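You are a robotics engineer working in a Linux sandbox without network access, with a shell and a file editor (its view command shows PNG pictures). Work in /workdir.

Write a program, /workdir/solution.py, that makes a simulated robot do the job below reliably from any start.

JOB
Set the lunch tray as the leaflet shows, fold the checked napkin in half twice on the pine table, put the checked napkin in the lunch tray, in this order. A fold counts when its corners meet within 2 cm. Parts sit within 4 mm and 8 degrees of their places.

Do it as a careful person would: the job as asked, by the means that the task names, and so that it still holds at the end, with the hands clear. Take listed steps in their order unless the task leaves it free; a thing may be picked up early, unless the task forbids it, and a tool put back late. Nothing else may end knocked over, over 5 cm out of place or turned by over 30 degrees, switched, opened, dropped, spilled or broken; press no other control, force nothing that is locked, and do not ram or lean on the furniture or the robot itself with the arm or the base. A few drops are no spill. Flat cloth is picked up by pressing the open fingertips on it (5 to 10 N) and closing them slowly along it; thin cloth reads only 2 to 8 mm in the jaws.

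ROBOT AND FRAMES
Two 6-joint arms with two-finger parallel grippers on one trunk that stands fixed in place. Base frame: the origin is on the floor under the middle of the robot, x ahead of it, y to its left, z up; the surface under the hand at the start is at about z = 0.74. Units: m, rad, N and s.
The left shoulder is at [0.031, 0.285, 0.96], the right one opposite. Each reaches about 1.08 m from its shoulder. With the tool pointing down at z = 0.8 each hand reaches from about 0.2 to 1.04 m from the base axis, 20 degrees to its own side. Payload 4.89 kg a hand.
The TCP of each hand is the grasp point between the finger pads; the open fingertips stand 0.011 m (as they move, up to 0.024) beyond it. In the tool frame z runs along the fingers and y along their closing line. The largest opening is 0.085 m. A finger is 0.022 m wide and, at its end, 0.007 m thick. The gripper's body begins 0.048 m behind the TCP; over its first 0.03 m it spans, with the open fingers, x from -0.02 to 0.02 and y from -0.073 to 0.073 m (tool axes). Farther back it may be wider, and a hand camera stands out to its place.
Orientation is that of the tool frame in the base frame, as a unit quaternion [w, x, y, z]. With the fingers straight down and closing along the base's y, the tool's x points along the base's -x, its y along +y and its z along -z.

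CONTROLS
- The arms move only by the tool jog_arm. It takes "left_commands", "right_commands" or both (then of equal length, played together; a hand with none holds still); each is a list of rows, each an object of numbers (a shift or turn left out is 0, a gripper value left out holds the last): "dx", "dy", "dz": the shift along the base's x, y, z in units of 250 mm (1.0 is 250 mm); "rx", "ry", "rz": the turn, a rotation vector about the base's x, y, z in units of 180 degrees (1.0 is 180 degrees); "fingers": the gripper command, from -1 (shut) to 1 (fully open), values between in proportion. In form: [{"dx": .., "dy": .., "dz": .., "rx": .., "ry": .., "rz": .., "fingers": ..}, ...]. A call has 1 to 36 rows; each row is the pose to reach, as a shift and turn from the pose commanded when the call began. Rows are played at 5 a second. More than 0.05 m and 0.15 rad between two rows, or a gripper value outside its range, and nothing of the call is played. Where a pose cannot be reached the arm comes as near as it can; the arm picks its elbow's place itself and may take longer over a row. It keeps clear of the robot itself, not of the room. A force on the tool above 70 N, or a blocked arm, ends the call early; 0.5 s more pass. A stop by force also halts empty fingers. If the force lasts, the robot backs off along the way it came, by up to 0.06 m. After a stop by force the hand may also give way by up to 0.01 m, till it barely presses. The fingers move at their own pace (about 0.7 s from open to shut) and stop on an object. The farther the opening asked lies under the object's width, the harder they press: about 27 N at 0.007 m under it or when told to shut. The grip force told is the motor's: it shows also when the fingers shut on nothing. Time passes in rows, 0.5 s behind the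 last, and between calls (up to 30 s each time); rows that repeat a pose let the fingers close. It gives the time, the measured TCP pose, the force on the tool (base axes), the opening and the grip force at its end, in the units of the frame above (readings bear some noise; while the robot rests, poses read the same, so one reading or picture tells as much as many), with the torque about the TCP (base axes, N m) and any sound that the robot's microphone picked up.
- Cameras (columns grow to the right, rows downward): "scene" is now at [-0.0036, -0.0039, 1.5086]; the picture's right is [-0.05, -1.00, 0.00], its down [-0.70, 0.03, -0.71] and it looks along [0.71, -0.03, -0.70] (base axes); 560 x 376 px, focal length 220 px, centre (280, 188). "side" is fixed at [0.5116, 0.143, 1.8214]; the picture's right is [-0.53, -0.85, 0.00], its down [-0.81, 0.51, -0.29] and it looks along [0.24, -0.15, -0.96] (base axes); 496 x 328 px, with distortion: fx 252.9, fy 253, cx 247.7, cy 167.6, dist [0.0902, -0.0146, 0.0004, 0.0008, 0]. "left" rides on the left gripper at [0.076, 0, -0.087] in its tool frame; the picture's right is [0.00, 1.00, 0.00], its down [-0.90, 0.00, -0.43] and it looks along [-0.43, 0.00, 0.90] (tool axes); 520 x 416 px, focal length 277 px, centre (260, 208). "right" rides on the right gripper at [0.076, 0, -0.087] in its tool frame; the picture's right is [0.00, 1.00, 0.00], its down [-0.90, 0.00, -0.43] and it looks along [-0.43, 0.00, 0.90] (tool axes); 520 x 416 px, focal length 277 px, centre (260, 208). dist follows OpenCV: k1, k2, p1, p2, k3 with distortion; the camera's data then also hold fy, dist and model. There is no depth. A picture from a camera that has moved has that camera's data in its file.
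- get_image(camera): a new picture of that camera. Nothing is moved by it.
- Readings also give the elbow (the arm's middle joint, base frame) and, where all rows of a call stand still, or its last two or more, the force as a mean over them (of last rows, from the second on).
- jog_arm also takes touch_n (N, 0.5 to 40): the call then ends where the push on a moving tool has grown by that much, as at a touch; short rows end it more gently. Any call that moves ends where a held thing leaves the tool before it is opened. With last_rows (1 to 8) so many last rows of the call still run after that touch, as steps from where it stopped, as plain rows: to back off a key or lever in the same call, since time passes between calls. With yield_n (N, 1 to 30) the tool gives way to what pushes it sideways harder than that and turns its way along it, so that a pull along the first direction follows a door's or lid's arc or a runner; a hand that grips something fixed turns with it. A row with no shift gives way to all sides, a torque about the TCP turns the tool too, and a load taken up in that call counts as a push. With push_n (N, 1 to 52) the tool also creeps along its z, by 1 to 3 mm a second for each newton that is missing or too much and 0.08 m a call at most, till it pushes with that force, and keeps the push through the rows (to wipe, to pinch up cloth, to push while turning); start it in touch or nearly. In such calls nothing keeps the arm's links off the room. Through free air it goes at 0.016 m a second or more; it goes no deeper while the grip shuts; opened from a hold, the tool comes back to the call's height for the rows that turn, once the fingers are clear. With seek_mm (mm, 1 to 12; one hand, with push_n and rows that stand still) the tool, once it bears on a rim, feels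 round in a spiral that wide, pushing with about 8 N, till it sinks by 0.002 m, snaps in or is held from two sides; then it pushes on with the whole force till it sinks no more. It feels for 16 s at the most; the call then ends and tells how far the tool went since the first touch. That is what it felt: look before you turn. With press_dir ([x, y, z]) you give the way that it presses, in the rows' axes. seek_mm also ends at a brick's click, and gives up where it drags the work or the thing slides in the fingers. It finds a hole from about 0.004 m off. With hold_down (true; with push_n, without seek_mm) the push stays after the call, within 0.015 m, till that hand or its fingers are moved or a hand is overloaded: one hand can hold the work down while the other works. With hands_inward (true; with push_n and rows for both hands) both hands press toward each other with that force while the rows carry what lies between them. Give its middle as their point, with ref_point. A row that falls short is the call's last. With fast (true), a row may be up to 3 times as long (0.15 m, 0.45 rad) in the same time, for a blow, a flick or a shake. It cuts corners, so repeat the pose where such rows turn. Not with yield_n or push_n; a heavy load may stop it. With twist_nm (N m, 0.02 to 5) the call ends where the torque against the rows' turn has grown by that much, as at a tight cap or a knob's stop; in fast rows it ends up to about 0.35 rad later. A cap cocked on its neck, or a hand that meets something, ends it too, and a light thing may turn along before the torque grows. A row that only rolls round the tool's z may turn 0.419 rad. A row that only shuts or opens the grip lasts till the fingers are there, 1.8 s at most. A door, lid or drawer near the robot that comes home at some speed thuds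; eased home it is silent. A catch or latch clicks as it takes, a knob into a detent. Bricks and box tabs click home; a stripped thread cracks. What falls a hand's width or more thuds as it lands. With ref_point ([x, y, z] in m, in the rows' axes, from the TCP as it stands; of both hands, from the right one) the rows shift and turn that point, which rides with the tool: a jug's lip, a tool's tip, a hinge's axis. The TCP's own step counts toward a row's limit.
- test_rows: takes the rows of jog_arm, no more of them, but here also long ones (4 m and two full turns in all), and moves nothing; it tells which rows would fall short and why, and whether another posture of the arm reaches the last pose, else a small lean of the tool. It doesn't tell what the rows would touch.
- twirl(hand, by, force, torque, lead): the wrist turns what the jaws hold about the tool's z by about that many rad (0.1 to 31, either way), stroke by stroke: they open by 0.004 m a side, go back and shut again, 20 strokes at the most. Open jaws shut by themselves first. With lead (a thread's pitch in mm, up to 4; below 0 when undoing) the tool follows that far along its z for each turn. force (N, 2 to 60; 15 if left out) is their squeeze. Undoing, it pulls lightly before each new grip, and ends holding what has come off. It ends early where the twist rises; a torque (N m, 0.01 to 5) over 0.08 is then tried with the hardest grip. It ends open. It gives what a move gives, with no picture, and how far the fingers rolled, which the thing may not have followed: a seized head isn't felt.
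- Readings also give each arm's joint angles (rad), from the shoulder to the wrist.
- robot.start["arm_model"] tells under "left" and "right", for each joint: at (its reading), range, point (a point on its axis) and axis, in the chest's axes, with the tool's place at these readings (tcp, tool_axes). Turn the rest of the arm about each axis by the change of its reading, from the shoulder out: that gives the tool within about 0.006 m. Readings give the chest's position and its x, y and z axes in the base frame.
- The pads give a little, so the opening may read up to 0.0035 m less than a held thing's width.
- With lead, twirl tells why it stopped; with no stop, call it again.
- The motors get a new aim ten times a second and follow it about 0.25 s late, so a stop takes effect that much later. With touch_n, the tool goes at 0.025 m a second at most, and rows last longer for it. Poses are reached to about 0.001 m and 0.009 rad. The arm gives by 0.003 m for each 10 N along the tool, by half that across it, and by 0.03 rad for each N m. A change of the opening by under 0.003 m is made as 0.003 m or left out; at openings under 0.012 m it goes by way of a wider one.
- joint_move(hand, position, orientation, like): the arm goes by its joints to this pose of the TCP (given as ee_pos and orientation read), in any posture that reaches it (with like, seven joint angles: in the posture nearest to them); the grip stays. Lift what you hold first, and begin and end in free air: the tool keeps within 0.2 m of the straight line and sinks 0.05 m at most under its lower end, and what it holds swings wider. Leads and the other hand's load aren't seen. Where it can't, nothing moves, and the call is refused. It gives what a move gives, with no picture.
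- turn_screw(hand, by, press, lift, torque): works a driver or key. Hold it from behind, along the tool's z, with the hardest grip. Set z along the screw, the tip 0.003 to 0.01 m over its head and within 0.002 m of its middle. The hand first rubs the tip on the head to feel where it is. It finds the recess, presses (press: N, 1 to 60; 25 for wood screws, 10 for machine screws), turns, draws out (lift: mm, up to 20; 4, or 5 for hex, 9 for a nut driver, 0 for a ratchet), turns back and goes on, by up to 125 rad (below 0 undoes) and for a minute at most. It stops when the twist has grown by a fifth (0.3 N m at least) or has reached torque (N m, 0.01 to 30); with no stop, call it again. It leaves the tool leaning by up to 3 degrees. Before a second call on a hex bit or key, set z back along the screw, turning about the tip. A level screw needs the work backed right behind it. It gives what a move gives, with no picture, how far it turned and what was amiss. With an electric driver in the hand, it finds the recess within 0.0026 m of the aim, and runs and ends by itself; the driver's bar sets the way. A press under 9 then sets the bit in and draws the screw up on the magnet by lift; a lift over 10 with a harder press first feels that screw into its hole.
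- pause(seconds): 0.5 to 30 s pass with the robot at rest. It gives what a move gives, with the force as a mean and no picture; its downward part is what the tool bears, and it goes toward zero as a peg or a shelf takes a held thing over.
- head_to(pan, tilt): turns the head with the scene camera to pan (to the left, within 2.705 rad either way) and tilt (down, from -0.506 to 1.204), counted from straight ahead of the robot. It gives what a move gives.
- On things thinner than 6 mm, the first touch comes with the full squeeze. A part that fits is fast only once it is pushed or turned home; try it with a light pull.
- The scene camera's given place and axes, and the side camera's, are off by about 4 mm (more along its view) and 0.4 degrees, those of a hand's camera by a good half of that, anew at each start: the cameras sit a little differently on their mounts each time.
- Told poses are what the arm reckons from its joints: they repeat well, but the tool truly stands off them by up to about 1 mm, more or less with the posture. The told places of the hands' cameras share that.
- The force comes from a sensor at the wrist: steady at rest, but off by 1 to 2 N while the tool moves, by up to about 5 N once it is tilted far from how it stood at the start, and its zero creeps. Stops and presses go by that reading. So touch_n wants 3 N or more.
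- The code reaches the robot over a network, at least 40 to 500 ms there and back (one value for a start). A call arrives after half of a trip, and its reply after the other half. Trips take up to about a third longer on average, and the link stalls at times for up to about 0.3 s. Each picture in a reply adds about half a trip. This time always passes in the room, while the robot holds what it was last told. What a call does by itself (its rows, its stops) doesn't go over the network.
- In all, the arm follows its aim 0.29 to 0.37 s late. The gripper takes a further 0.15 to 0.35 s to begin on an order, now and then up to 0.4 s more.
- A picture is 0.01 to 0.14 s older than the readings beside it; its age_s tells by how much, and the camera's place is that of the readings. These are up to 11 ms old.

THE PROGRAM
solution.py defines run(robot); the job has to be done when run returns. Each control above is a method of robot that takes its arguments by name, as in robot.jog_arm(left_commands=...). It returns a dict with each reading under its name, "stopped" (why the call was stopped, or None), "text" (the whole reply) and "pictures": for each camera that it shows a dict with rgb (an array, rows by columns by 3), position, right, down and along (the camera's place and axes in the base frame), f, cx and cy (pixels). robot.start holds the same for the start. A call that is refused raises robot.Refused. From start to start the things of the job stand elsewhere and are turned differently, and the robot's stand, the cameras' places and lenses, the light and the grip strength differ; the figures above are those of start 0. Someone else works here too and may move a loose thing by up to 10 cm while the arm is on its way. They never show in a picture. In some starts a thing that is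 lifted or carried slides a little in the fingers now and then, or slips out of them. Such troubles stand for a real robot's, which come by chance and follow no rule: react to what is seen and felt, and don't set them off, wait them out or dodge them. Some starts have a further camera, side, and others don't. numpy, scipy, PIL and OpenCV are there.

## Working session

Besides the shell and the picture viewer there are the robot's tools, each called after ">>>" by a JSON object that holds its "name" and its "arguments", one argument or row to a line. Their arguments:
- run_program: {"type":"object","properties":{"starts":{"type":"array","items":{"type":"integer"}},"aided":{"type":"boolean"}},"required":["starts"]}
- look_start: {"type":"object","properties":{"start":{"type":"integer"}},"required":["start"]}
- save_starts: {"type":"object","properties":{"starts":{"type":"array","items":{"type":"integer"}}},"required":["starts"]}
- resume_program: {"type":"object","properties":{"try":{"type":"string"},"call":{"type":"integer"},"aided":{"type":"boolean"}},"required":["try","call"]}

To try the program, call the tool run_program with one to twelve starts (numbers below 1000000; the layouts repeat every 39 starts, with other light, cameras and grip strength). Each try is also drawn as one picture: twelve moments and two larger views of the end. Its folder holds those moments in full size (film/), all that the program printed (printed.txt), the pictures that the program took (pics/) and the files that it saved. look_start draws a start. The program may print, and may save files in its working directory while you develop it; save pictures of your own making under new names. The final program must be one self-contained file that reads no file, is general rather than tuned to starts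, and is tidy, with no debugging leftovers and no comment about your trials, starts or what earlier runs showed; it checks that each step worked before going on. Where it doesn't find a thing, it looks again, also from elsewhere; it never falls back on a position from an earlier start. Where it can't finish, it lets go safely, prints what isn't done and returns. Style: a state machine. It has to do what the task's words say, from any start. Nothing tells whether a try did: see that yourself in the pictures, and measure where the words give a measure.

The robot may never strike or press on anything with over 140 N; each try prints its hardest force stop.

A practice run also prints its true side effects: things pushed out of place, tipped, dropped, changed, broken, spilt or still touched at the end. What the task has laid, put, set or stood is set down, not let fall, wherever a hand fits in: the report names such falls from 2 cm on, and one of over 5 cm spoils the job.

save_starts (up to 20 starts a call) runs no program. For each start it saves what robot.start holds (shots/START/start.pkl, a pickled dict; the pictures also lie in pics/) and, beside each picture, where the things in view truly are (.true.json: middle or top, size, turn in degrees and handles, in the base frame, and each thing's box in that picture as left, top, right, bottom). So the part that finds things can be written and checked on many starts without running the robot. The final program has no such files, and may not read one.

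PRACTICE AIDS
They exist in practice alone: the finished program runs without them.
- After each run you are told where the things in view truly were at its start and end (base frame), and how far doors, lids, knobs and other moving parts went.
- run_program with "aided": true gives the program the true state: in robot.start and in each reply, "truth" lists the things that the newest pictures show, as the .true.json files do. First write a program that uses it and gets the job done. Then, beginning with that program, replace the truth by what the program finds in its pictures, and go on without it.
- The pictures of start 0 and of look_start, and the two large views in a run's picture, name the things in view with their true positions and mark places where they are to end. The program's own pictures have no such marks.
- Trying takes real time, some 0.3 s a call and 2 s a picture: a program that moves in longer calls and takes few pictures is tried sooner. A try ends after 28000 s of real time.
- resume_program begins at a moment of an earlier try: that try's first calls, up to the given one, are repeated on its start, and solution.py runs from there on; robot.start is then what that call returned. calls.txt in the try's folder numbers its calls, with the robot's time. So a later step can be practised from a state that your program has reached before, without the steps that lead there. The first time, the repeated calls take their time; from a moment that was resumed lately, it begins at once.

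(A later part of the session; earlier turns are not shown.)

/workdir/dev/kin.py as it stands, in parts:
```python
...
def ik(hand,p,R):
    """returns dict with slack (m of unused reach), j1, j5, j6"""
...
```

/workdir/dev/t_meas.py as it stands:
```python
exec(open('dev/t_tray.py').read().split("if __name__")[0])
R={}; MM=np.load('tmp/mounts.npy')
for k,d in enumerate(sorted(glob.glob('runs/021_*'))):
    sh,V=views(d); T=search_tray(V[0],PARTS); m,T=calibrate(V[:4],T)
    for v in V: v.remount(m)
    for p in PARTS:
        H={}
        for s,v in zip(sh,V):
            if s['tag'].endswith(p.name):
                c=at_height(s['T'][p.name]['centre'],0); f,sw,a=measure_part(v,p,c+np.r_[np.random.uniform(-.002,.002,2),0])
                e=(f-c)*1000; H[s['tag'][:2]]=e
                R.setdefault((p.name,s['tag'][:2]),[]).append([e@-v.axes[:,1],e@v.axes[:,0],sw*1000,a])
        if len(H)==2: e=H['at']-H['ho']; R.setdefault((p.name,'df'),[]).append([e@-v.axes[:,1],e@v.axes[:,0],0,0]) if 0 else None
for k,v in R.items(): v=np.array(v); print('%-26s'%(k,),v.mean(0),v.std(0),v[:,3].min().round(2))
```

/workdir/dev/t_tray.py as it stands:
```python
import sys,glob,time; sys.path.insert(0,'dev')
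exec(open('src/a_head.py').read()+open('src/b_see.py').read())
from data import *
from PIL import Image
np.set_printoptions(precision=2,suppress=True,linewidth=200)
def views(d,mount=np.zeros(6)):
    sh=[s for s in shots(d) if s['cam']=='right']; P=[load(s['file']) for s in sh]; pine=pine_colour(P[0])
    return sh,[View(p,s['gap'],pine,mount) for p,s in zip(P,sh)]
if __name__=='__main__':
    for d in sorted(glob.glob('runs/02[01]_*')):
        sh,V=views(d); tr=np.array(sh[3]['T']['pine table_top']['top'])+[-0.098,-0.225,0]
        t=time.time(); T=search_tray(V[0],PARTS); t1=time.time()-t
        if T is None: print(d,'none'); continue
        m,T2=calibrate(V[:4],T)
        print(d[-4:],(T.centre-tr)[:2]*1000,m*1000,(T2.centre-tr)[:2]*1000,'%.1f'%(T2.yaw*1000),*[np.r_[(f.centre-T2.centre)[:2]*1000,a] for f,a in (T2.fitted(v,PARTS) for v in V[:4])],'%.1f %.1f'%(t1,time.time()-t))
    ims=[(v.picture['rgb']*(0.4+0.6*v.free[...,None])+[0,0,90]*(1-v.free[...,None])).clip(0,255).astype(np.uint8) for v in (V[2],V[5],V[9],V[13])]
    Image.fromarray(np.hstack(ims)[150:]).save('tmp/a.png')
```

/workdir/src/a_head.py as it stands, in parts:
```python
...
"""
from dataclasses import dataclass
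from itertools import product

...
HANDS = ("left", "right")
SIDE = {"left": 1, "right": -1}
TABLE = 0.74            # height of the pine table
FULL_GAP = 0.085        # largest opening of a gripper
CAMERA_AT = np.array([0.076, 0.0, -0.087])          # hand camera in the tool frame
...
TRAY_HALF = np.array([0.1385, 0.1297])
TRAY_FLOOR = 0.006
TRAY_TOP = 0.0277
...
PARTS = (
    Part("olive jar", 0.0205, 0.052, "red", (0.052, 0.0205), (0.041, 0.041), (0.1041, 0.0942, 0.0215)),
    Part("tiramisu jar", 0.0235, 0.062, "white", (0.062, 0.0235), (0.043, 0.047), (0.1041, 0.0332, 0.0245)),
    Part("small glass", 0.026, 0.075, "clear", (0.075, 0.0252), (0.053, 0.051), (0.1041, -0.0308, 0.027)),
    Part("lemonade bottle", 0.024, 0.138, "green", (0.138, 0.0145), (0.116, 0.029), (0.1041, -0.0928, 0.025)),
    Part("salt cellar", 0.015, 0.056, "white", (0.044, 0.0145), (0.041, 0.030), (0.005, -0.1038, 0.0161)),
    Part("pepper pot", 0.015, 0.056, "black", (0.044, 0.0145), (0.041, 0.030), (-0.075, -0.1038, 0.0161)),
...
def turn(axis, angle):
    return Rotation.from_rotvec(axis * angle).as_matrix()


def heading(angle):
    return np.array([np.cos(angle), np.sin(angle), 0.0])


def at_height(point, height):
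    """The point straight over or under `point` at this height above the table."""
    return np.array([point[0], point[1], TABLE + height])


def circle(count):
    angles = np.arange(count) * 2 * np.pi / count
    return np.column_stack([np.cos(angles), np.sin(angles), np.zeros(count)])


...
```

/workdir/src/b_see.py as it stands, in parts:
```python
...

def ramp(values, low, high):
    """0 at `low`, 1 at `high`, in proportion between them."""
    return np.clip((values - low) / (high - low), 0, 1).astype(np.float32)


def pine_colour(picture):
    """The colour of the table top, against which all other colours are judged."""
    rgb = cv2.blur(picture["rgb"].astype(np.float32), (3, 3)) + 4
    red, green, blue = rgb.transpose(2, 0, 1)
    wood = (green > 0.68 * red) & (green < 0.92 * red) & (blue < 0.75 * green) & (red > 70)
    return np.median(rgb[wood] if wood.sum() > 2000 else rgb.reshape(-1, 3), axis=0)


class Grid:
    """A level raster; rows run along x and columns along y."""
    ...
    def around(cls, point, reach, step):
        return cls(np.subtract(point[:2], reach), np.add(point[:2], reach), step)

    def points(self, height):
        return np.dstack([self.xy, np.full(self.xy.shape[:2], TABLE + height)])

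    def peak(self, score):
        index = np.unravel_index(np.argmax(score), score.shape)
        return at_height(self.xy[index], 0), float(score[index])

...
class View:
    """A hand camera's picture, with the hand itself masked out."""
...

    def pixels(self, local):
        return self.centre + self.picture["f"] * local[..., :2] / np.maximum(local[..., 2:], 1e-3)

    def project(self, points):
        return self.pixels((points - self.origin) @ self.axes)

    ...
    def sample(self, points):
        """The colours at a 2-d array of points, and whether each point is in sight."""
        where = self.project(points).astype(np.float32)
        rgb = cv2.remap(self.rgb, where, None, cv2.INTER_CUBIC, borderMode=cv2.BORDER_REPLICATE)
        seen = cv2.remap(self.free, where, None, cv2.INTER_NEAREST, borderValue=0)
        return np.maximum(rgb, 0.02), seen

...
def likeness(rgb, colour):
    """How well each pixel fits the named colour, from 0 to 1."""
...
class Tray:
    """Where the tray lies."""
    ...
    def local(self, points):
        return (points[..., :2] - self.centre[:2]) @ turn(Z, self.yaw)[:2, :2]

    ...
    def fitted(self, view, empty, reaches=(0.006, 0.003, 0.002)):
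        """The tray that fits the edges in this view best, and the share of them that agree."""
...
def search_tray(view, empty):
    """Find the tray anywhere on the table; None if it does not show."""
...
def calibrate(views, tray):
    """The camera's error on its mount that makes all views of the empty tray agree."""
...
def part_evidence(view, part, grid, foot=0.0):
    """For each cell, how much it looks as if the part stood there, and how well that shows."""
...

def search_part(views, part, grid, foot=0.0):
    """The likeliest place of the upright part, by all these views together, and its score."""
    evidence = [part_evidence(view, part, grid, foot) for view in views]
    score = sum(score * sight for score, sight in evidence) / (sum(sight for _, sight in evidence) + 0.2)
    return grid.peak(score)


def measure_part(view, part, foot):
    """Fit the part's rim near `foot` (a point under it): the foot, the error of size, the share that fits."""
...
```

```bash
cd /workdir; python3 - <<'E'
s=open('src/a_head.py').read()
for a,b in (("(0.052, 0.0205)","(0.052, 0.0201)"),("(0.062, 0.0235)","(0.062, 0.0232)"),("(0.075, 0.0252)","(0.075, 0.0248)"),("(0.138, 0.0145)","(0.138, 0.013)"),("(0.044, 0.0145)","(0.048, 0.0141)"),
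  ("from dataclasses import dataclass\n","from collections import Counter\nfrom dataclasses import dataclass\nfrom enum import Enum, auto\n")):
    assert a in s; s=s.replace(a,b)
open('src/a_head.py','w').write(s)
s=open('src/b_see.py').read()
s=s.replace('''    def pixels(self, local):''','''    def hide(self, part, foot):
        """Leave out what a part with its foot at this point covers."""
        ring = (part.radius + 0.001) * circle(16) + foot
        outline = self.project(np.vstack([ring, ring + part.height * Z]))
        cv2.fillConvexPoly(self.free, cv2.convexHull(outline.clip(-3000, 3000).astype(np.int32)), 0)

    def pixels(self, local):''')
s+='''

def table_region(views, grid):
    """The cells of the grid that lie on the pine table."""
    wood = np.zeros(grid.xy.shape[:2], bool)
    for view in views:
        rgb, seen = view.sample(grid.points(0))
        wood |= np.maximum(likeness(rgb, "pine"), likeness(rgb, "walnut")) * seen > 0.5
    wood = cv2.morphologyEx(wood.astype(np.uint8), cv2.MORPH_OPEN, np.ones((5, 5), np.uint8))
    region = np.zeros_like(wood)
    patches = cv2.findContours(wood, cv2.RETR_EXTERNAL, cv2.CHAIN_APPROX_SIMPLE)[0]
    if patches:
        cv2.fillConvexPoly(region, cv2.convexHull(max(patches, key=cv2.contourArea)), 1)
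    return region > 0
'''
s=s.replace('''def search_part(views, part, grid, foot=0.0):
    """The likeliest place of the upright part, by all these views together, and its score."""
    evidence = [part_evidence(view, part, grid, foot) for view in views]
    score = sum(score * sight for score, sight in evidence) / (sum(sight for _, sight in evidence) + 0.2)
    return grid.peak(score)
''','''def search_part(views, part, grid, allowed=True, foot=0.0):
    """The foot of the upright part by all these views together; None if it does not show."""
    evidence = [part_evidence(view, part, grid, foot) for view in views]
    score = sum(score * sight for score, sight in evidence) / (sum(sight for _, sight in evidence) + 0.2)
    place, best = grid.peak(score * allowed)
    return place + foot * Z if best > CONVINCING[part.colour] else None
''')
s=s.replace('''def ramp(values''','''CONVINCING = {"red": 0.5, "white": 0.58, "clear": 0.38, "green": 0.44, "black": 0.48}


def ramp(values''',1)
open('src/b_see.py','w').write(s)
E
cat > src/c_move.py <<'E'


# ------------------------------------------------------------------ motion
#
# A pose is (x, y, z, yaw, tilt, lean).  With all angles 0 the fingers point down
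# and the hand's camera is on the far side.  Tilt swings the fingers towards the
# camera's side, lean swings them along their closing line.  Yaw stays within one
# turn from the arm's plane, as the wrist does, so poses can be mixed in proportion.

FINGERS_DOWN = np.diag([1.0, -1.0, -1.0])


class Unfinished(Exception):
    """The job cannot go on."""


def axes_of(pose):
    return turn(Z, pose[3]) @ turn(Y, -pose[4]) @ turn(X, pose[5]) @ FINGERS_DOWN


def pose_with(offset, point, yaw, tilt=0.0, lean=0.0):
    """The pose that brings the tool-frame point `offset` to `point`."""
    pose = np.r_[point, yaw, tilt, lean]
    pose[:3] -= axes_of(pose) @ offset
    return pose


def shifted(pose, shift):
    return np.r_[pose[:3] + shift, pose[3:]]


def wrist_of(hand, pose):
    """The wrist's centre as seen from the shoulder, and the heading of the arm's plane."""
    wrist = pose[:3] - 0.242 * axes_of(pose)[:, 2] - [0.06, 0.42 * SIDE[hand], 0.96]
    aside = np.arcsin(min(1.0, 0.134 / np.hypot(wrist[0], wrist[1])))
    return wrist, np.arctan2(wrist[1], wrist[0]) + SIDE[hand] * aside


def spare_reach(hand, pose):
    """How much stretch the arm has left in this pose; below 0 it is out of reach."""
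    wrist, plane = wrist_of(hand, pose)
    axes = axes_of(pose)
    link = np.cross(axes[:, 2], heading(plane + np.pi / 2))
    link /= np.linalg.norm(link)
    joint = wrist - 0.1 * link
    roll = np.arctan2(np.cross(link, axes[:, 0]) @ axes[:, 2], -link @ axes[:, 0])
    return min(0.8169 - np.hypot(joint @ heading(plane), joint[2]), (3.05 - abs(roll)) * 0.2)


def camera_over(point, height, roll=0.3, tilt=0.45):
    """The right hand's pose with its camera here, rolled so far from the arm's plane."""
    pose = pose_with(CAMERA_AT, at_height(point, height), roll, tilt)
    for _ in range(4):
        pose = pose_with(CAMERA_AT, at_height(point, height), wrist_of("right", pose)[1] + roll, tilt)
    return pose


def clearance(pose, gap, obstacles):
    """The least distance from the hand, taken as balls, to upright (foot, radius, height) things."""
    balls = [(0, 0, -0.09, 0.042), (0, 0, -0.14, 0.045), (*CAMERA_AT, 0.025)]
    for side in (1, -1):
        balls += [(0, side * (gap / 2 + 0.004), 0.012, 0.012), (0, side * (gap / 2 + 0.012), -0.02, 0.015),
                  (0, side * (gap / 4 + 0.032), -0.058, 0.02)]
    balls = np.array(balls)
    centres = pose[:3] + balls[:, :3] @ axes_of(pose).T
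    least = 1.0
    for foot, radius, height in obstacles:
        beside = np.maximum(np.linalg.norm(centres[:, :2] - foot[:2], axis=1) - radius, 0)
        over = np.maximum(centres[:, 2] - foot[2] - height, 0)
        least = min(least, (np.hypot(beside, over) - balls[:, 3]).min())
    return least


class Arms:
    """Plays paths of poses and keeps the latest readings."""

    def __init__(self, robot):
        self.robot = robot
        self.reading = robot.start
        self.aim = {hand: self.measured(hand) for hand in HANDS}

    def measured(self, hand):
        w, x, y, z = self.reading[hand + "_orientation"]
        yaw, pitch, lean = Rotation.from_matrix(
            Rotation.from_quat([x, y, z, w]).as_matrix() @ FINGERS_DOWN).as_euler("ZYX")
        pose = np.r_[self.reading[hand + "_ee_pos"], yaw, -pitch, lean]
        plane = wrist_of(hand, pose)[1]
        pose[3] = plane + (yaw - plane) % (2 * np.pi)
        return pose

    def gap(self, hand):
        return self.reading[hand + "_finger_gap"]

    def play(self, paths, gaps=None, **options):
        """Play one pose a row for each hand; False if that was stopped or fell short."""
        length = len(next(iter(paths.values())))
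        gaps = gaps if isinstance(gaps, list) else [gaps] * length
        for first in range(0, length, 36):
            rows = slice(first, first + 36)
            commands = {hand + "_commands": [self.row(hand, pose, gap) for pose, gap in zip(path[rows], gaps[rows])]
                        for hand, path in paths.items()}
            self.reading = self.robot.jog_arm(**commands, **options)
            arrived = not self.reading["stopped"]
            for hand, path in paths.items():
                self.aim[hand] = np.array(path[rows][-1])
                miss = np.abs(self.measured(hand) - self.aim[hand])
                short = miss[:3].max() > 0.005 or miss[3:].max() > 0.04
                if short or self.reading["stopped"] or "push_n" in options:
                    self.aim[hand] = self.measured(hand)
                arrived = arrived and ("push_n" in options or not short)
            if not arrived:
                return False
        return True

    def row(self, hand, pose, gap):
        shift = (pose[:3] - self.aim[hand][:3]) / 0.25
        twist = Rotation.from_matrix(axes_of(pose) @ axes_of(self.aim[hand]).T).as_rotvec() / np.pi
        row = dict(zip(("dx", "dy", "dz", "rx", "ry", "rz"), map(float, np.r_[shift, twist])))
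        if gap is not None:
            row["fingers"] = float(np.clip(2 * gap / FULL_GAP - 1, -1, 1))
        return row

    def move(self, ways, gap=None, step=0.04, **options):
        """Go through each hand's list of poses together, at most `step` a row, and come to rest."""
        paths = {hand: [self.aim[hand]] for hand in ways}
        for goals in zip(*ways.values()):
            legs = {hand: (paths[hand][-1], goal) for hand, goal in zip(ways, goals)}
            count = max(max(np.linalg.norm((end - start)[:3]) / step, np.abs(end - start)[3:].sum() / 0.14)
                        for start, end in legs.values())
            for hand, (start, end) in legs.items():
                paths[hand] += list(np.linspace(start, end, int(count) + 2)[1:])
        return self.play({hand: path[1:] + path[-1:] for hand, path in paths.items()}, gap, **options)

    def nudge(self, hands, shift, gap=None, step=0.04, **options):
        return self.move({hand: [shifted(self.aim[hand], shift)] for hand in hands}, gap, step, **options)

    def fingers(self, hands, gap, rows=3):
        return self.play({hand: [self.aim[hand]] * rows for hand in hands}, gap)
E
cat > src/d_job.py <<'E'


# --------------------------------------------------------------------- job

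class State(Enum):
    SURVEY = auto()
    NEXT_PART = auto()
    FIND_PART = auto()
    PICK_PART = auto()
    SEAT_PART = auto()
    CHECK_PART = auto()
    DONE = auto()


RIGHT = ("right",)
PAD = np.array([0, 0, 0.012])           # the point between the pads that lies on a held part's axis
LEFT_PARKED = np.array([0.45, 0.52, 1.08, np.pi, 0, 0])
VANTAGES = ((0.62, -0.25), (0.82, -0.42), (0.62, 0.02), (0.8, -0.12), (0.55, -0.5), (0.68, 0.2))


class Job:
    """The state machine: each state is a method that returns the next state."""

    def __init__(self, robot):
        self.robot = robot
        self.arms = Arms(robot)
        self.visits = Counter()
        self.pine = None
        self.mount = np.zeros(6)
        self.tray = None
        self.feet = {}                  # where each part was last seen standing
        self.seated = []
        self.part = None

    def run(self):
        state = State.SURVEY
        while state is not State.DONE:
            self.visits[state, self.part] += 1
            if self.visits[state, self.part] > 8:
                raise Unfinished(f"the step {state.name} keeps failing")
            state = getattr(self, state.name.lower())()

    # ---- looking

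    def look(self):
        picture = self.robot.get_image(camera="right")["pictures"]["right"]
        if self.pine is None:
            self.pine = pine_colour(picture)
        return View(picture, self.arms.gap("right"), self.pine, self.mount)

    def look_from(self, pose):
        self.travel(pose, FULL_GAP)
        return self.look()

    def travel(self, goal, gap=None, height=0.185):
        """Take the right hand to a pose, above all that stands on the table."""
        start = self.arms.aim["right"]
        way = [shifted(pose, max(TABLE + height - pose[2], 0) * Z) for pose in (start, goal)]
        return self.arms.move({"right": self.skirting_leaflet(*way) + [goal]}, gap)

    def skirting_leaflet(self, start, goal):
        """A way between two poses that keeps out of the room behind the tray."""
        way = [start, goal]
        if self.tray is not None and max(start[1], goal[1]) > self.tray.centre[1] - TRAY_HALF[1]:
            way[1:1] = [shifted(pose, min(self.tray.centre[0] + 0.105 - pose[0], 0) * X) for pose in way]
        return way

    def empty_pockets(self):
        return [part for part in PARTS if part not in self.seated]

    def obstacles(self):
        """All the parts but the one in work, as (foot, radius, height)."""
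        return [(foot, part.radius, part.height) for part, foot in self.feet.items() if part != self.part]

    def locate_parts(self, views, parts):
        """Note where these parts stand; gives those that do not show."""
        grid = Grid((0.4, -0.72), (1.2, 0.45), 0.002)
        allowed = table_region(views, grid) & (np.abs(self.tray.local(grid.xy)) > TRAY_HALF).any(axis=2)
        for part in parts:
            self.feet.pop(part, None)
            foot = search_part(views, part, grid, allowed)
            if foot is not None:
                self.feet[part] = foot
        return [part for part in parts if part not in self.feet]

    # ---- setting the tray

    def survey(self):
        """Find the tray, calibrate the camera on it and find the parts."""
        self.arms.move({"left": [LEFT_PARKED]}, FULL_GAP)
        poses = [camera_over((0.52, -0.25), 0.5, np.pi, 0)] + [camera_over(point, 0.5) for point in VANTAGES]
        for pose in poses:
            views = [self.look_from(pose)]
            self.tray = search_tray(views[0], PARTS)
            if self.tray is not None:
                break
        else:
            raise Unfinished("the lunch tray was not found")
        for offset, height, roll, tilt in (((-0.2, -0.04), 0.34, np.pi, 0), ((-0.08, -0.1), 0.36, 1.5, 0.45),
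                                           ((-0.16, -0.04), 0.42, 0.25, 0.45), ((-0.02, -0.2), 0.42, 0.25, 0.45)):
            views.append(self.look_from(camera_over(self.tray.point(offset), height, roll, tilt)))
        self.mount, self.tray = calibrate(views, self.tray)
        missing = self.locate_parts(views, PARTS)
        for point in VANTAGES:
            if missing:
                views.append(self.look_from(camera_over(point, 0.42)))
                missing = self.locate_parts(views, missing)
        return State.NEXT_PART

    def next_part(self):
        if not self.empty_pockets():
            self.part = None
            return State.DONE
        self.part = self.empty_pockets()[0]
        return State.PICK_PART if self.part in self.feet else State.FIND_PART

    def find_part(self):
        """Look for the part in work from one vantage after another."""
        last = self.feet.get(self.part, self.arms.aim["right"])
        views = []
        for point in (last[:2] - [0.06, 0], *VANTAGES):
            views.append(self.look_from(camera_over(point, 0.4)))
            if not self.locate_parts(views, [self.part]):
                return State.PICK_PART
        raise Unfinished(f"the {self.part.name} was not found")

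    def hold_pose(self, foot, tilt, gap):
        """The pose that holds the part at this place with most room round the hand, and its spare reach."""
        def rating(pose):
            reach = min(spare_reach("right", shifted(pose, rise * Z)) for rise in (0, 0.07))
            return min(clearance(pose, gap, self.obstacles()), 0.02) + 10 * min(reach - 0.01, 0), reach

        plane = wrist_of("right", camera_over(foot, 0.15))[1]
        poses = {roll: pose_with(PAD, foot + self.part.grip[0] * Z, plane + roll, tilt)
                 for roll in np.arange(0.2, 2.8, 0.1)}
        best = poses[max(poses, key=lambda roll: rating(poses[roll])[0] - 0.003 * roll)]
        return best, rating(best)[1]

    def pick_part(self):
        """Hover over the part, look, go down round it, look again and grip."""
        part, foot = self.part, self.feet[self.part]
        opening = 2 * part.radius + 0.022 if part.colour != "green" else part.grip[1] + 0.024
        for tilt in (0.45, 0.55, 0.65, 0.75):
            grasp, reach = self.hold_pose(foot, tilt, opening)
            self.seat_pose, seat_reach = self.hold_pose(self.tray.point(part.pocket, TRAY_FLOOR), tilt,
                                                        part.grip[1] + 0.009)
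            if min(reach, seat_reach) > 0.008:
                break
        drop = (part.height - part.grip[0] + 0.028) * Z
        self.travel(shifted(grasp, drop), opening)
        view = self.look()
        seen = search_part([view], part, Grid.around(foot, 0.13, 0.0015), foot=foot[2] - TABLE)
        if seen is None:
            return State.FIND_PART
        self.feet[part] = measure_part(view, part, seen)[0]
        if np.linalg.norm(self.feet[part] - foot) > 0.009:
            return State.PICK_PART
        grasp = shifted(grasp, self.feet[part] - foot)
        arrived = self.arms.move({"right": [shifted(grasp, drop - 0.005 * Z), grasp]}, step=0.008, touch_n=6)
        view = self.look()
        foot, swell, agreeing = measure_part(view, part, self.feet[part])
        if not arrived or agreeing < 0.45 or abs(swell) > 0.001:
            self.arms.nudge(RIGHT, 0.08 * Z, step=0.02)
            return State.FIND_PART
        self.foot_in_view = (foot - view.origin) @ view.axes
        self.arms.fingers(RIGHT, 0.0)
        if not self.holds_part():
            self.arms.fingers(RIGHT, opening)
            return State.FIND_PART
        return State.SEAT_PART

    def holds_part(self):
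        return abs(self.arms.gap("right") - self.part.grip[1]) < 0.005

    def held_foot(self, view):
        """Where the held part's foot is, allowing for a slide in the fingers."""
        part = self.part
        expected = view.origin + view.axes @ self.foot_in_view
        foot, swell, agreeing = measure_part(view, part, expected)
        if agreeing < 0.3:
            return expected
        if abs(swell) > 0.0004:
            rim = foot + part.rim[0] * Z - view.origin
            foot = foot + rim * (part.rim[1] / (part.rim[1] + swell) - 1)
        self.foot_in_view = (foot - view.origin) @ view.axes
        return foot

    def carry(self, goal):
        """Take the held part to a pose, no higher than the things on its way ask for."""
        start = self.arms.aim["right"]
        below = self.part.grip[0] + 0.011
        for height in np.arange(TRAY_TOP + 0.022, 0.2, 0.01):
            way = self.skirting_leaflet(*(np.r_[pose[:2], TABLE + height + below, pose[3:]] for pose in (start, goal)))
            poses = np.vstack([np.linspace(a, b, 15) for a, b in zip(way, way[1:])])
            if all(clearance(pose, self.part.grip[1], self.obstacles()) > 0.012
                   and all(foot[2] + tall + 0.015 < TABLE + height
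                           or np.linalg.norm(pose[:2] - foot[:2]) > radius + self.part.radius + 0.02
                           for foot, radius, tall in self.obstacles()) for pose in poses):
                break
        return self.arms.move({"right": way}, step=0.03)

    def seat_part(self):
        """Carry the part to just before its pocket, sight both, and lower it in."""
        part = self.part
        self.carry(shifted(self.seat_pose, -0.055 * heading(self.seat_pose[3])))
        if not self.holds_part():
            return State.FIND_PART
        view = self.look()
        foot = self.held_foot(view)
        for other, place in {**self.feet, part: foot}.items():
            view.hide(other, place)
        tray, agreeing = self.tray.fitted(view, self.empty_pockets())
        if agreeing < 0.6:
            raise Unfinished("the lunch tray has moved")
        self.tray = tray
        mouth = tray.point(part.pocket, TRAY_TOP)
        shift = mouth + 0.009 * Z - foot
        self.arms.move({"right": [shifted(self.arms.aim["right"], shift * [1, 1, k]) for k in (0, 1)]}, step=0.025)
        if not self.holds_part():
            return State.FIND_PART
        over = shifted(self.arms.aim["right"], mouth + 0.004 * Z - self.held_foot(self.look()))
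        for offset in np.vstack([np.zeros(3), 0.0015 * circle(6), 0.003 * circle(12)]):
            self.arms.move({"right": [shifted(over, offset)]}, step=0.003)
            if self.arms.nudge(RIGHT, -0.012 * Z, step=0.0015, touch_n=4):
                self.arms.nudge(RIGHT, -0.018 * Z, step=0.002, touch_n=5)
                break
            self.arms.nudge(RIGHT, 0.004 * Z)
        else:
            raise Unfinished(f"the {part.name} does not go into its pocket")
        self.arms.fingers(RIGHT, self.arms.gap("right") + 0.009)
        self.arms.nudge(RIGHT, (part.height - part.grip[0] + 0.03) * Z, step=0.015)
        return State.CHECK_PART

    def check_part(self):
        """See that the part stands on the floor of its pocket."""
        place = self.tray.point(self.part.pocket, TRAY_FLOOR)
        foot, swell, agreeing = measure_part(self.look(), self.part, place)
        if agreeing < 0.35 or np.linalg.norm(foot - place) > 0.0035 or abs(swell) > 0.04 * self.part.rim[1]:
            return State.FIND_PART
        self.feet[self.part] = place
        self.seated.append(self.part)
        return State.NEXT_PART


def run(robot):
    job = Job(robot)
    try:
        job.run()
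    except (Unfinished, robot.Refused) as trouble:
        print(f"Not finished: {trouble}.")
E
cat > dev/wrap.py <<'E'


# ---- development logging
import json as _json, traceback as _tb, builtins as _bi
np.set_printoptions(precision=4,suppress=True,linewidth=200)
_log=open('log.txt','w')
def print(*a): _bi.print(*a,file=_log,flush=True)
_SH=[]; TRUTH={}
class _Robot:
    def __init__(s,r): s.r=r; s.start=r.start; s.Refused=r.Refused; s.last=r.start; s.n=0; s.note(r.start)
    def note(s,rep):
        for t in rep.get('truth') or []: TRUTH[t['name']+('_top' if 'top' in t else '')]=t
    def jog_arm(s,**k):
        rep=s.last=s.r.jog_arm(**k); s.n+=1
        snd=[l for l in rep['text'].split('\n') if 'sound' in l or 'heard' in l]
        print('  #%d t%.0f'%(s.n,rep['t']),*['%s%d %s F%s g%.4f'%(h[0],len(k[h+'_commands']),rep[h+'_ee_pos'],rep[h+'_wrist_force'],rep[h+'_finger_gap']) for h in HANDS if h+'_commands' in k],{a:b for a,b in k.items() if 'comm' not in a} or '',('STOP '+rep['stopped'][:90]) if rep['stopped'] else '',*snd)
        return rep
    def get_image(s,camera):
        rep=s.r.get_image(camera=camera); s.n+=1; s.note(rep)
        _SH.append(dict(tag=_ST[0],cam=camera,truth=rep.get('truth'),pos=s.last['right_ee_pos'],quat=s.last['right_orientation'],gap=s.last['right_finger_gap'],n=s.n)); _json.dump(_SH,open('shots.json','w'))
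        print('  #%d picture'%s.n,camera); return rep
    def __getattr__(s,n):
        def f(**k): s.n+=1; return getattr(s.r,n)(**k)
        return f
_ST=['']
def _state(n,f):
    def g(self):
        _ST[0]=n+' '+(self.part.name if self.part else ''); print('STATE',_ST[0]); return f(self)
    return g
for _s in State:
    if hasattr(Job,_s.name.lower()): setattr(Job,_s.name.lower(),_state(_s.name,getattr(Job,_s.name.lower())))
def _short(v):
    if isinstance(v,Tray): return 'Tray(%s %.4f)'%(v.centre[:2],v.yaw)
    if isinstance(v,(tuple,list)): return ' '.join(map(_short,v))
    if isinstance(v,(float,np.floating)): return '%.4f'%v
    return getattr(v,'name',None) or str(v).replace('\n','')
def _spy(f):
    def g(*a,**k):
        r=f(*a,**k); print('   ',f.__name__,_short(r)); return r
    return g
for _n in ('measure_part','search_part','calibrate','search_tray','search_lying','napkin_outline','table_edge'):
    if _n in globals(): globals()[_n]=_spy(globals()[_n])
Tray.fitted=_spy(Tray.fitted); Job.held_foot=_spy(Job.held_foot)
_run=run
def run(robot):
    try: _run(_Robot(robot))
    except Exception: print('CRASH',_tb.format_exc())
    print('END')
E
cat > mk.sh <<'E'
cd /workdir; cat src/*.py "$@" > solution.py; python3 -c "import ast;ast.parse(open('solution.py').read())"; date
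E
sh mk.sh dev/wrap.py; python3 dev/t_meas.py | tail -4; python3 - <<'E'
exec(open('/workdir/solution.py').read().split('# ---- development')[0])
exec(open('/workdir/dev/kin.py').read().split('if __name__')[0])
p=np.array([.8,-.2,.85,0.7,0.45,0.2]); print(spare_reach('right',p),ik('right',p[:3],axes_of(p))['slack'],axes_of(np.r_[0,0,0,0,0.45,0]).round(2),axes_of(np.r_[0,0,0,0,0,0.3]).round(2))
print(Rotation.from_matrix(axes_of(p)@FINGERS_DOWN).as_euler('ZYX'))
E
```

```text
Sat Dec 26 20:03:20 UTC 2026
('salt cellar', 'ho')      [ 0.66 -0.04  0.45  0.94] [1.09 0.53 0.06 0.05] 0.84
('salt cellar', 'at')      [-0.1  -0.18  0.01  0.89] [1.1  0.61 0.13 0.05] 0.81
('pepper pot', 'ho')       [ 0.36 -0.29 -0.13  0.96] [1.01 0.79 0.11 0.05] 0.89
('pepper pot', 'at')       [ 0.15 -0.22  0.04  0.97] [1.02 0.84 0.09 0.03] 0.91
0.1263347423412747 0.2200094153172849 [[ 0.9   0.    0.43]
 [ 0.   -1.    0.  ]
 [ 0.43  0.   -0.9 ]] [[ 1.    0.    0.  ]
 [ 0.   -0.96  0.3 ]
 [ 0.   -0.3  -0.96]]
[ 0.7  -0.45  0.2 ]
```

>>> {"name": "run_program", "arguments": {
  "starts": [1040,1041,1012,1031,1043,1044,1045,1046],
  "aided": true
}}

```text
start 1040: the program ran to its end; ended at 96 s after 43 calls; force stops 0; side effects: none; picture: runs/022_start1040/film.png
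truly, at the start (base frame, m): olive jar middle [0.638, -0.202, 0.766], turned 24.0 degrees; tiramisu jar middle [0.688, -0.379, 0.771], turned 71.0 degrees; small glass middle [0.736, -0.522, 0.777], turned 144.0 degrees; lemonade bottle middle [0.991, -0.396, 0.809], turned 11.0 degrees; salt cellar middle [0.668, -0.488, 0.768], turned -6.0 degrees; pepper pot middle [0.864, -0.37, 0.768], turned 49.0 degrees; checked napkin middle [0.815, 0.164, 0.74], its own corners [[0.669, 0.35, 0.741], [0.633, 0.029, 0.741], [0.953, -0.014, 0.741], [0.989, 0.307, 0.741]], 100% lying open; pine table top [0.942, 0.03, 0.74], turned -90.0 degrees; lunch tray top [0.813, -0.173, 0.746], turned -90.0 degrees; lunch tray middle [0.844, -0.195, 0.754], turned -90.0 degrees
truly, at the end (base frame, m): olive jar middle [0.737, -0.166, 0.772], turned 28.0 degrees; tiramisu jar middle [0.688, -0.379, 0.771], turned 71.0 degrees; small glass middle [0.736, -0.522, 0.777], turned 144.0 degrees; lemonade bottle middle [0.991, -0.396, 0.809], turned 11.0 degrees; salt cellar middle [0.668, -0.488, 0.768], turned -6.0 degrees; pepper pot middle [0.864, -0.37, 0.768], turned 49.0 degrees; checked napkin middle [0.815, 0.164, 0.74], its own corners [[0.669, 0.35, 0.741], [0.633, 0.029, 0.741], [0.953, -0.014, 0.741], [0.989, 0.307, 0.741]], 100% lying open; pine table top [0.942, 0.03, 0.74], turned -90.0 degrees; lunch tray top [0.813, -0.173, 0.746], turned -90.0 degrees

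start 1041: the program ran to its end; ended at 191 s after 102 calls; force stops 0; side effects: none; picture: runs/022_start1041/film.png
truly, at the start (base frame, m): olive jar middle [0.713, -0.115, 0.766], turned -164.0 degrees; tiramisu jar middle [0.698, -0.016, 0.771], turned 145.0 degrees; small glass middle [0.697, -0.24, 0.777], turned 32.0 degrees; lemonade bottle middle [0.846, -0.501, 0.809], turned -114.0 degrees; salt cellar middle [0.976, -0.331, 0.768], turned 97.0 degrees; pepper pot middle [0.869, -0.357, 0.768], turned 64.0 degrees; checked napkin middle [0.846, 0.233, 0.74], its own corners [[0.68, 0.401, 0.741], [0.68, 0.078, 0.741], [1.002, 0.072, 0.741], [1.002, 0.395, 0.741]], 100% lying open; pine table top [0.992, 0.08, 0.74], turned -90.0 degrees; lunch tray top [0.863, -0.123, 0.746], turned -90.0 degrees
truly, at the end (base frame, m): olive jar middle [0.997, -0.052, 0.772], turned -163.0 degrees; tiramisu jar middle [0.998, -0.113, 0.777], turned 174.0 degrees; small glass middle [0.999, -0.176, 0.783], turned 77.0 degrees; lemonade bottle middle [0.998, -0.237, 0.815], turned -95.0 degrees; salt cellar middle [0.889, -0.245, 0.78], turned 97.0 degrees; pepper pot middle [0.869, -0.357, 0.768], turned 64.0 degrees; checked napkin middle [0.846, 0.233, 0.74], its own corners [[0.68, 0.401, 0.741], [0.68, 0.078, 0.741], [1.002, 0.072, 0.741], [1.002, 0.395, 0.741]], 100% lying open; pine table top [0.992, 0.08, 0.74], turned -90.0 degrees; lunch tray top [0.863, -0.123, 0.746], turned -90.0 degrees

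start 1012: the program ran to its end; ended at 179 s after 100 calls; force stops 0; side effects: none; picture: runs/022_start1012/film.png
truly, at the start (base frame, m): olive jar middle [0.606, -0.178, 0.766], turned -135.0 degrees; tiramisu jar middle [0.571, -0.026, 0.771], turned -90.0 degrees; small glass middle [0.651, -0.427, 0.777], turned -11.0 degrees; lemonade bottle middle [0.818, -0.455, 0.809], turned 47.0 degrees; salt cellar middle [0.576, -0.35, 0.768], turned 70.0 degrees; pepper pot middle [0.726, -0.363, 0.768], turned 39.0 degrees; checked napkin middle [0.779, 0.158, 0.74], its own corners [[0.597, 0.308, 0.741], [0.629, -0.013, 0.741], [0.951, 0.013, 0.741], [0.918, 0.335, 0.741]], 100% lying open; pine table top [0.892, 0.03, 0.74], turned -90.0 degrees; lunch tray top [0.763, -0.173, 0.746], turned -90.0 degrees; lunch tray middle [0.794, -0.195, 0.754], turned -90.0 degrees
truly, at the end (base frame, m): olive jar middle [0.896, -0.102, 0.772], turned -133.0 degrees; tiramisu jar middle [0.899, -0.163, 0.777], turned -60.0 degrees; small glass middle [0.899, -0.226, 0.783], turned 59.0 degrees; lemonade bottle middle [0.898, -0.288, 0.815], turned 60.0 degrees; salt cellar middle [0.79, -0.297, 0.78], turned 82.0 degrees; pepper pot middle [0.726, -0.363, 0.768], turned 39.0 degrees; checked napkin middle [0.779, 0.158, 0.74], its own corners [[0.597, 0.308, 0.741], [0.629, -0.013, 0.741], [0.951, 0.013, 0.741], [0.918, 0.335, 0.741]], 100% lying open; pine table top [0.892, 0.03, 0.74], turned -90.0 degrees; lunch tray top [0.763, -0.173, 0.746], turned -90.0 degrees; leaflet middle [1.057, 0.178, 0.873], turned -87.0 degrees

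start 1031: the program ran to its end; ended at 202 s after 104 calls; force stops 0; side effects: none; picture: runs/022_start1031/film.png
truly, at the start (base frame, m): olive jar middle [0.569, -0.483, 0.766], turned -28.0 degrees; tiramisu jar middle [0.547, -0.122, 0.771], turned -64.0 degrees; small glass middle [0.558, -0.406, 0.777], turned -90.0 degrees; lemonade bottle middle [0.823, -0.48, 0.809], turned 50.0 degrees; salt cellar middle [0.523, -0.271, 0.768], turned -81.0 degrees; pepper pot middle [0.655, -0.425, 0.768], turned 120.0 degrees; checked napkin middle [0.742, 0.098, 0.74], its own corners [[0.543, 0.225, 0.741], [0.615, -0.09, 0.741], [0.931, -0.024, 0.741], [0.858, 0.291, 0.741]], 100% lying open; pine table top [0.842, -0.02, 0.74], turned -90.0 degrees; lunch tray top [0.713, -0.223, 0.746], turned -90.0 degrees; lunch tray middle [0.744, -0.245, 0.754], turned -90.0 degrees
truly, at the end (base frame, m): olive jar middle [0.848, -0.152, 0.772], turned 7.0 degrees; tiramisu jar middle [0.848, -0.213, 0.777], turned -29.0 degrees; small glass middle [0.849, -0.275, 0.783], turned -28.0 degrees; lemonade bottle middle [0.848, -0.338, 0.815], turned 61.0 degrees; salt cellar middle [0.74, -0.348, 0.781], turned -88.0 degrees; pepper pot middle [0.655, -0.425, 0.768], turned 120.0 degrees; checked napkin middle [0.742, 0.098, 0.74], its own corners [[0.543, 0.225, 0.741], [0.615, -0.09, 0.741], [0.931, -0.024, 0.741], [0.858, 0.291, 0.741]], 100% lying open; pine table top [0.842, -0.02, 0.74], turned -90.0 degrees; lunch tray top [0.713, -0.223, 0.746], turned -90.0 degrees

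start 1043: the program ran to its end; ended at 223 s after 104 calls; force stops 0; side effects: none; picture: runs/022_start1043/film.png
truly, at the start (base frame, m): olive jar middle [0.62, -0.094, 0.766], turned 97.0 degrees; tiramisu jar middle [0.655, 0.077, 0.771], turned 8.0 degrees; small glass middle [0.891, -0.256, 0.777], turned 60.0 degrees; lemonade bottle middle [0.677, -0.243, 0.809], turned -126.0 degrees; salt cellar middle [0.784, -0.228, 0.768], turned 170.0 degrees; pepper pot middle [0.752, -0.359, 0.768], turned 155.0 degrees; checked napkin middle [0.785, 0.317, 0.74], its own corners [[0.624, 0.489, 0.741], [0.616, 0.166, 0.741], [0.938, 0.152, 0.741], [0.946, 0.475, 0.741]], 100% lying open; pine table top [0.942, 0.18, 0.74], turned -90.0 degrees; lunch tray top [0.813, -0.023, 0.746], turned -90.0 degrees; lunch tray middle [0.844, -0.045, 0.754], turned -90.0 degrees
truly, at the end (base frame, m): olive jar middle [0.947, 0.048, 0.772], turned 100.0 degrees; tiramisu jar middle [0.949, -0.013, 0.777], turned 30.0 degrees; small glass middle [0.95, -0.077, 0.783], turned 111.0 degrees; lemonade bottle middle [0.95, -0.138, 0.815], turned -119.0 degrees; salt cellar middle [0.841, -0.147, 0.781], turned 171.0 degrees; pepper pot middle [0.752, -0.359, 0.768], turned 155.0 degrees; checked napkin middle [0.785, 0.317, 0.74], its own corners [[0.624, 0.489, 0.741], [0.616, 0.166, 0.741], [0.938, 0.152, 0.741], [0.946, 0.475, 0.741]], 100% lying open; pine table top [0.942, 0.18, 0.74], turned -90.0 degrees; lunch tray top [0.814, -0.023, 0.746], turned -90.0 degrees; lunch tray middle [0.845, -0.045, 0.754], turned -90.0 degrees

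start 1044: the program ran to its end; ended at 173 s after 102 calls; force stops 0; side effects: none; picture: runs/022_start1044/film.png
truly, at the start (base frame, m): olive jar middle [0.607, -0.153, 0.766], turned -106.0 degrees; tiramisu jar middle [0.584, -0.238, 0.771], turned 163.0 degrees; small glass middle [0.678, -0.473, 0.777], turned -105.0 degrees; lemonade bottle middle [0.818, -0.486, 0.809], turned 110.0 degrees; salt cellar middle [0.626, -0.371, 0.768], turned 4.0 degrees; pepper pot middle [0.908, -0.375, 0.768], turned 63.0 degrees; checked napkin middle [0.769, 0.175, 0.74], its own corners [[0.546, 0.252, 0.741], [0.688, -0.038, 0.741], [0.981, 0.099, 0.741], [0.838, 0.389, 0.741]], 100% lying open; pine table top [0.892, 0.03, 0.74], turned -90.0 degrees; lunch tray top [0.763, -0.173, 0.746], turned -90.0 degrees; lunch tray middle [0.794, -0.195, 0.754], turned -90.0 degrees
truly, at the end (base frame, m): olive jar middle [0.898, -0.102, 0.772], turned -128.0 degrees; tiramisu jar middle [0.898, -0.163, 0.777], turned 154.0 degrees; small glass middle [0.899, -0.226, 0.783], turned -30.0 degrees; lemonade bottle middle [0.898, -0.289, 0.815], turned 125.0 degrees; salt cellar middle [0.8, -0.298, 0.774], turned 13.0 degrees; pepper pot middle [0.908, -0.375, 0.768], turned 63.0 degrees; checked napkin middle [0.769, 0.175, 0.74], its own corners [[0.546, 0.252, 0.741], [0.688, -0.038, 0.741], [0.981, 0.099, 0.741], [0.838, 0.389, 0.741]], 100% lying open; pine table top [0.892, 0.03, 0.74], turned -90.0 degrees; lunch tray top [0.763, -0.173, 0.746], turned -90.0 degrees

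start 1045: the program ran to its end; ended at 206 s after 109 calls; force stops 0; side effects: none; picture: runs/022_start1045/film.png
truly, at the start (base frame, m): olive jar middle [0.694, -0.19, 0.766], turned -62.0 degrees; tiramisu jar middle [0.695, -0.013, 0.771], turned 65.0 degrees; small glass middle [0.71, -0.345, 0.777], turned 142.0 degrees; lemonade bottle middle [0.928, -0.33, 0.809], turned 63.0 degrees; salt cellar middle [0.825, -0.319, 0.768], turned 38.0 degrees; pepper pot middle [0.794, -0.373, 0.768], turned 11.0 degrees; checked napkin middle [0.837, 0.267, 0.74], its own corners [[0.689, 0.45, 0.741], [0.657, 0.129, 0.741], [0.977, 0.09, 0.741], [1.01, 0.411, 0.741]], 100% lying open; pine table top [0.992, 0.08, 0.74], turned -90.0 degrees; lunch tray top [0.863, -0.123, 0.746], turned -90.0 degrees
truly, at the end (base frame, m): olive jar middle [0.997, -0.051, 0.772], turned -55.0 degrees; tiramisu jar middle [0.998, -0.112, 0.777], turned 88.0 degrees; small glass middle [0.999, -0.175, 0.783], turned -160.0 degrees; lemonade bottle middle [0.998, -0.238, 0.815], turned 69.0 degrees; salt cellar middle [0.9, -0.247, 0.774], turned 9.0 degrees; pepper pot middle [0.794, -0.373, 0.768], turned 11.0 degrees; checked napkin middle [0.837, 0.267, 0.74], its own corners [[0.689, 0.45, 0.741], [0.657, 0.129, 0.741], [0.977, 0.09, 0.741], [1.01, 0.411, 0.741]], 100% lying open; pine table top [0.992, 0.08, 0.74], turned -90.0 degrees; lunch tray top [0.863, -0.123, 0.746], turned -90.0 degrees

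start 1046: the program ran to its end; ended at 171 s after 101 calls; force stops 0; side effects: none; picture: runs/022_start1046/film.png
truly, at the start (base frame, m): olive jar middle [0.532, -0.152, 0.766], turned 35.0 degrees; tiramisu jar middle [0.56, -0.057, 0.771], turned -86.0 degrees; small glass middle [0.542, -0.422, 0.777], turned -6.0 degrees; lemonade bottle middle [0.66, -0.378, 0.809], turned -22.0 degrees; salt cellar middle [0.841, -0.395, 0.768], turned -144.0 degrees; pepper pot middle [0.571, -0.243, 0.768], turned 174.0 degrees; checked napkin middle [0.711, 0.188, 0.74], its own corners [[0.609, 0.401, 0.741], [0.504, 0.096, 0.741], [0.807, -0.016, 0.741], [0.912, 0.29, 0.741]], 100% lying open; pine table top [0.842, 0.03, 0.74], turned -90.0 degrees; lunch tray top [0.713, -0.173, 0.746], turned -90.0 degrees; lunch tray middle [0.744, -0.195, 0.754], turned -90.0 degrees
truly, at the end (base frame, m): olive jar middle [0.848, -0.101, 0.772], turned 29.0 degrees; tiramisu jar middle [0.848, -0.162, 0.777], turned -54.0 degrees; small glass middle [0.849, -0.225, 0.783], turned 63.0 degrees; lemonade bottle middle [0.847, -0.287, 0.815], turned -12.0 degrees; salt cellar middle [0.742, -0.299, 0.785], turned -132.0 degrees; pepper pot middle [0.669, -0.298, 0.774], turned 162.0 degrees; checked napkin middle [0.711, 0.188, 0.74], its own corners [[0.609, 0.401, 0.741], [0.504, 0.096, 0.741], [0.807, -0.016, 0.741], [0.912, 0.29, 0.741]], 100% lying open; pine table top [0.842, 0.03, 0.74], turned -90.0 degrees; lunch tray top [0.713, -0.173, 0.746], turned -90.0 degrees; lunch tray middle [0.744, -0.195, 0.754], turned -90.0 degrees
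```

```bash
cd /workdir; sed -n '/STATE PICK_PART olive/,$p' runs/022_start1040/log.txt | cut -c1-210 | head -40; echo; for s in 1012 1044; do sed -n '/STATE PICK_PART salt/,$p' runs/022_start$s/log.txt | cut -c1-190 | head -32; done; for s in 1041 1031 1043 1045 1046; do tail -n 2 runs/022_start$s/log.txt | head -1; done
```

```text
STATE PICK_PART olive jar
  #24 t58 r18 [0.6313, -0.2038, 0.8309] F[-0.3, 0.4, 0.0] g0.0633  
  #25 picture right
    search_part [ 0.6365 -0.2015  0.74  ]
    measure_part [ 0.6369 -0.2022  0.74  ] 0.0001 0.6250
  #26 t61 r7 [0.6323, -0.2042, 0.7913] F[-0.7, -0.1, -0.1] g0.0633 {'touch_n': 6} 
  #27 picture right
    measure_part [ 0.6367 -0.2026  0.74  ] -0.0001 0.7500
  #28 t64 r3 [0.6322, -0.2042, 0.7913] F[-0.2, 0.5, -0.1] g0.0405  
STATE SEAT_PART olive jar
  #29 t66 r15 [0.8076, -0.1493, 0.8413] F[-1.0, 0.0, -0.5] g0.0000  STOP stopped in row 10 (right hand): the held thing left the tool; the commanded pose is now th
STATE FIND_PART olive jar
  #30 t70 r15 [0.5483, -0.2136, 1.0284] F[-0.5, 0.2, -0.7] g0.0849  
  #31 picture right
    search_part None
  #32 t73 r7 [0.5905, -0.2586, 1.0286] F[-1.1, 0.3, -0.4] g0.0849  
  #33 picture right
    search_part None
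  #34 t76 r12 [0.7892, -0.4223, 1.0289] F[-1.3, 1.1, -0.7] g0.0849  
  #35 picture right
    search_part None
  #36 t81 r17 [0.5971, -0.0001, 1.0285] F[-0.9, -0.1, 0.2] g0.0849  
  #37 picture right
    search_part None
  #38 t85 r11 [0.7728, -0.1335, 1.0285] F[-1.2, 0.4, -0.3] g0.0849  
  #39 picture right
    search_part None
  #40 t89 r16 [0.52, -0.4935, 1.0288] F[-0.1, 0.6, -0.6] g0.0849  
  #41 picture right
    search_part None
  #42 t95 r23 [0.6607, 0.1764, 1.0284] F[-1.4, -0.2, 0.1] g0.0849  
  #43 picture right
    search_part None
Not finished: the olive jar was not found.
END

STATE PICK_PART salt cellar
  #72 t131 r16 [0.5708, -0.3506, 0.8348] F[0.7, -0.5, 0.3] g0.0527  
  #73 picture right
    search_part [ 0.578 -0.351  0.74 ]
    measure_part [ 0.5775 -0.3501  0.74  ] 0.0006 0.9200
  #74 t134 r7 [0.5721, -0.3507, 0.7917] F[0.7, -0.1, 0.1] g0.0527 {'touch_n': 6} 
  #75 picture right
    measure_part [ 0.5763 -0.35    0.74  ] -0.0001 0.8085
  #76 t136 r3 [0.5721, -0.3507, 0.7918] F[0.5, -0.1, 0.6] g0.0288  
STATE SEAT_PART salt cellar
  #77 t139 r11 [0.7404, -0.3068, 0.8415] F[0.2, -0.3, -0.4] g0.0283  
  #78 picture right
    measure_part [ 0.7453 -0.3067  0.7896] -0.0007 0.3696
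    held_foot [ 0.744  -0.307   0.7838]
    fitted Tray([ 0.7952 -0.1949] -0.0005) 0.9887
  #79 t141 r5 [0.7968, -0.2984, 0.8346] F[0.2, -0.1, -0.2] g0.0283  
  #80 picture right
    measure_part [ 0.7998 -0.2986  0.7772] -0.0006 0.4070
    held_foot [ 0.7986 -0.2988  0.7719]
  #81 t142 r2 [0.7977, -0.2984, 0.8346] F[0.5, -0.3, -0.5] g0.0283  
  #82 t145 r10 [0.7988, -0.2986, 0.8236] F[0.5, -0.2, 2.3] g0.0283 {'touch_n': 4} 
  #83 t146 r11 [0.7985, -0.2986, 0.8236] F[1.1, -0.3, 0.6] g0.0283 {'touch_n': 5} STOP stopped in row 4 (right hand): the force on the tool changed by as much as was asked; the 
  #84 t148 r3 [0.7986, -0.2986, 0.8237] F[0.7, -0.3, 0.6] g0.0372  
  #85 t150 r5 [0.7982, -0.2984, 0.8685] F[0.0, -0.1, -0.5] g0.0372  
STATE CHECK_PART salt cellar
  #86 picture right
    measure_part [ 0.7972 -0.2974  0.746 ] 0.0003 0.2841
STATE FIND_PART salt cellar
  #87 t153 r15 [0.4868, -0.352, 1.0283] F[0.5, -0.4, -0.1] g0.0853  
  #88 picture right
    search_part None
  #89 t156 r9 [0.5902, -0.2585, 1.0282] F[0.1, -0.1, -0.3] g0.0853  
STATE PICK_PART salt cellar
  #74 t126 r15 [0.6188, -0.372, 0.8349] F[1.2, 0.8, -0.1] g0.0523  
  #75 picture right
    search_part [ 0.626  -0.3715  0.74  ]
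    measure_part [ 0.6255 -0.371   0.74  ] 0.0006 0.9574
  #76 t129 r7 [0.6203, -0.3706, 0.7918] F[0.8, 0.6, 0.0] g0.0523 {'touch_n': 6} 
  #77 picture right
    measure_part [ 0.6247 -0.3709  0.74  ] -0.0001 0.7407
  #78 t131 r3 [0.6202, -0.3707, 0.7918] F[0.5, 0.6, 0.2] g0.0295  
STATE SEAT_PART salt cellar
  #79 t133 r10 [0.7377, -0.3062, 0.8415] F[0.9, 0.5, -0.6] g0.0295  
  #80 picture right
    measure_part [ 0.7414 -0.3053  0.79  ] -0.0005 0.3967
    held_foot [ 0.7405 -0.3055  0.7857]
    fitted Tray([ 0.7929 -0.1949] -0.0002) 1.0000
  #81 t135 r5 [0.7951, -0.2996, 0.8328] F[1.3, 1.1, -0.5] g0.0295  
  #82 picture right
    measure_part [ 0.798  -0.2991  0.7768] -0.0001 0.4154
    held_foot [ 0.798  -0.2991  0.7768]
  #83 t136 r3 [0.7941, -0.2997, 0.8271] F[1.2, 0.9, -0.4] g0.0295  
  #84 t139 r10 [0.7944, -0.2998, 0.8153] F[1.6, 1.2, 0.3] g0.0295 {'touch_n': 4} 
  #85 t142 r11 [0.7945, -0.2991, 0.7982] F[1.1, 0.9, 0.3] g0.0295 {'touch_n': 5} 
  #86 t143 r3 [0.7945, -0.2991, 0.7982] F[1.2, 0.9, 0.5] g0.0389  
  #87 t145 r5 [0.7943, -0.2992, 0.8428] F[1.4, 0.8, -0.5] g0.0389  
STATE CHECK_PART salt cellar
  #88 picture right
    measure_part [ 0.7994 -0.2985  0.746 ] 0.0007 1.0000
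STATE FIND_PART salt cellar
  #89 t149 r15 [0.5348, -0.3725, 1.0278] F[1.3, 1.5, -0.6] g0.0852  
  #90 picture right
    search_part None
  #91 t151 r9 [0.5907, -0.2589, 1.0286] F[1.6, 0.9, 0.1] g0.0852  
Not finished: the salt cellar was not found.
Not finished: the salt cellar was not found.
Not finished: the salt cellar was not found.
Not finished: the salt cellar was not found.
STATE NEXT_PART pepper pot
```

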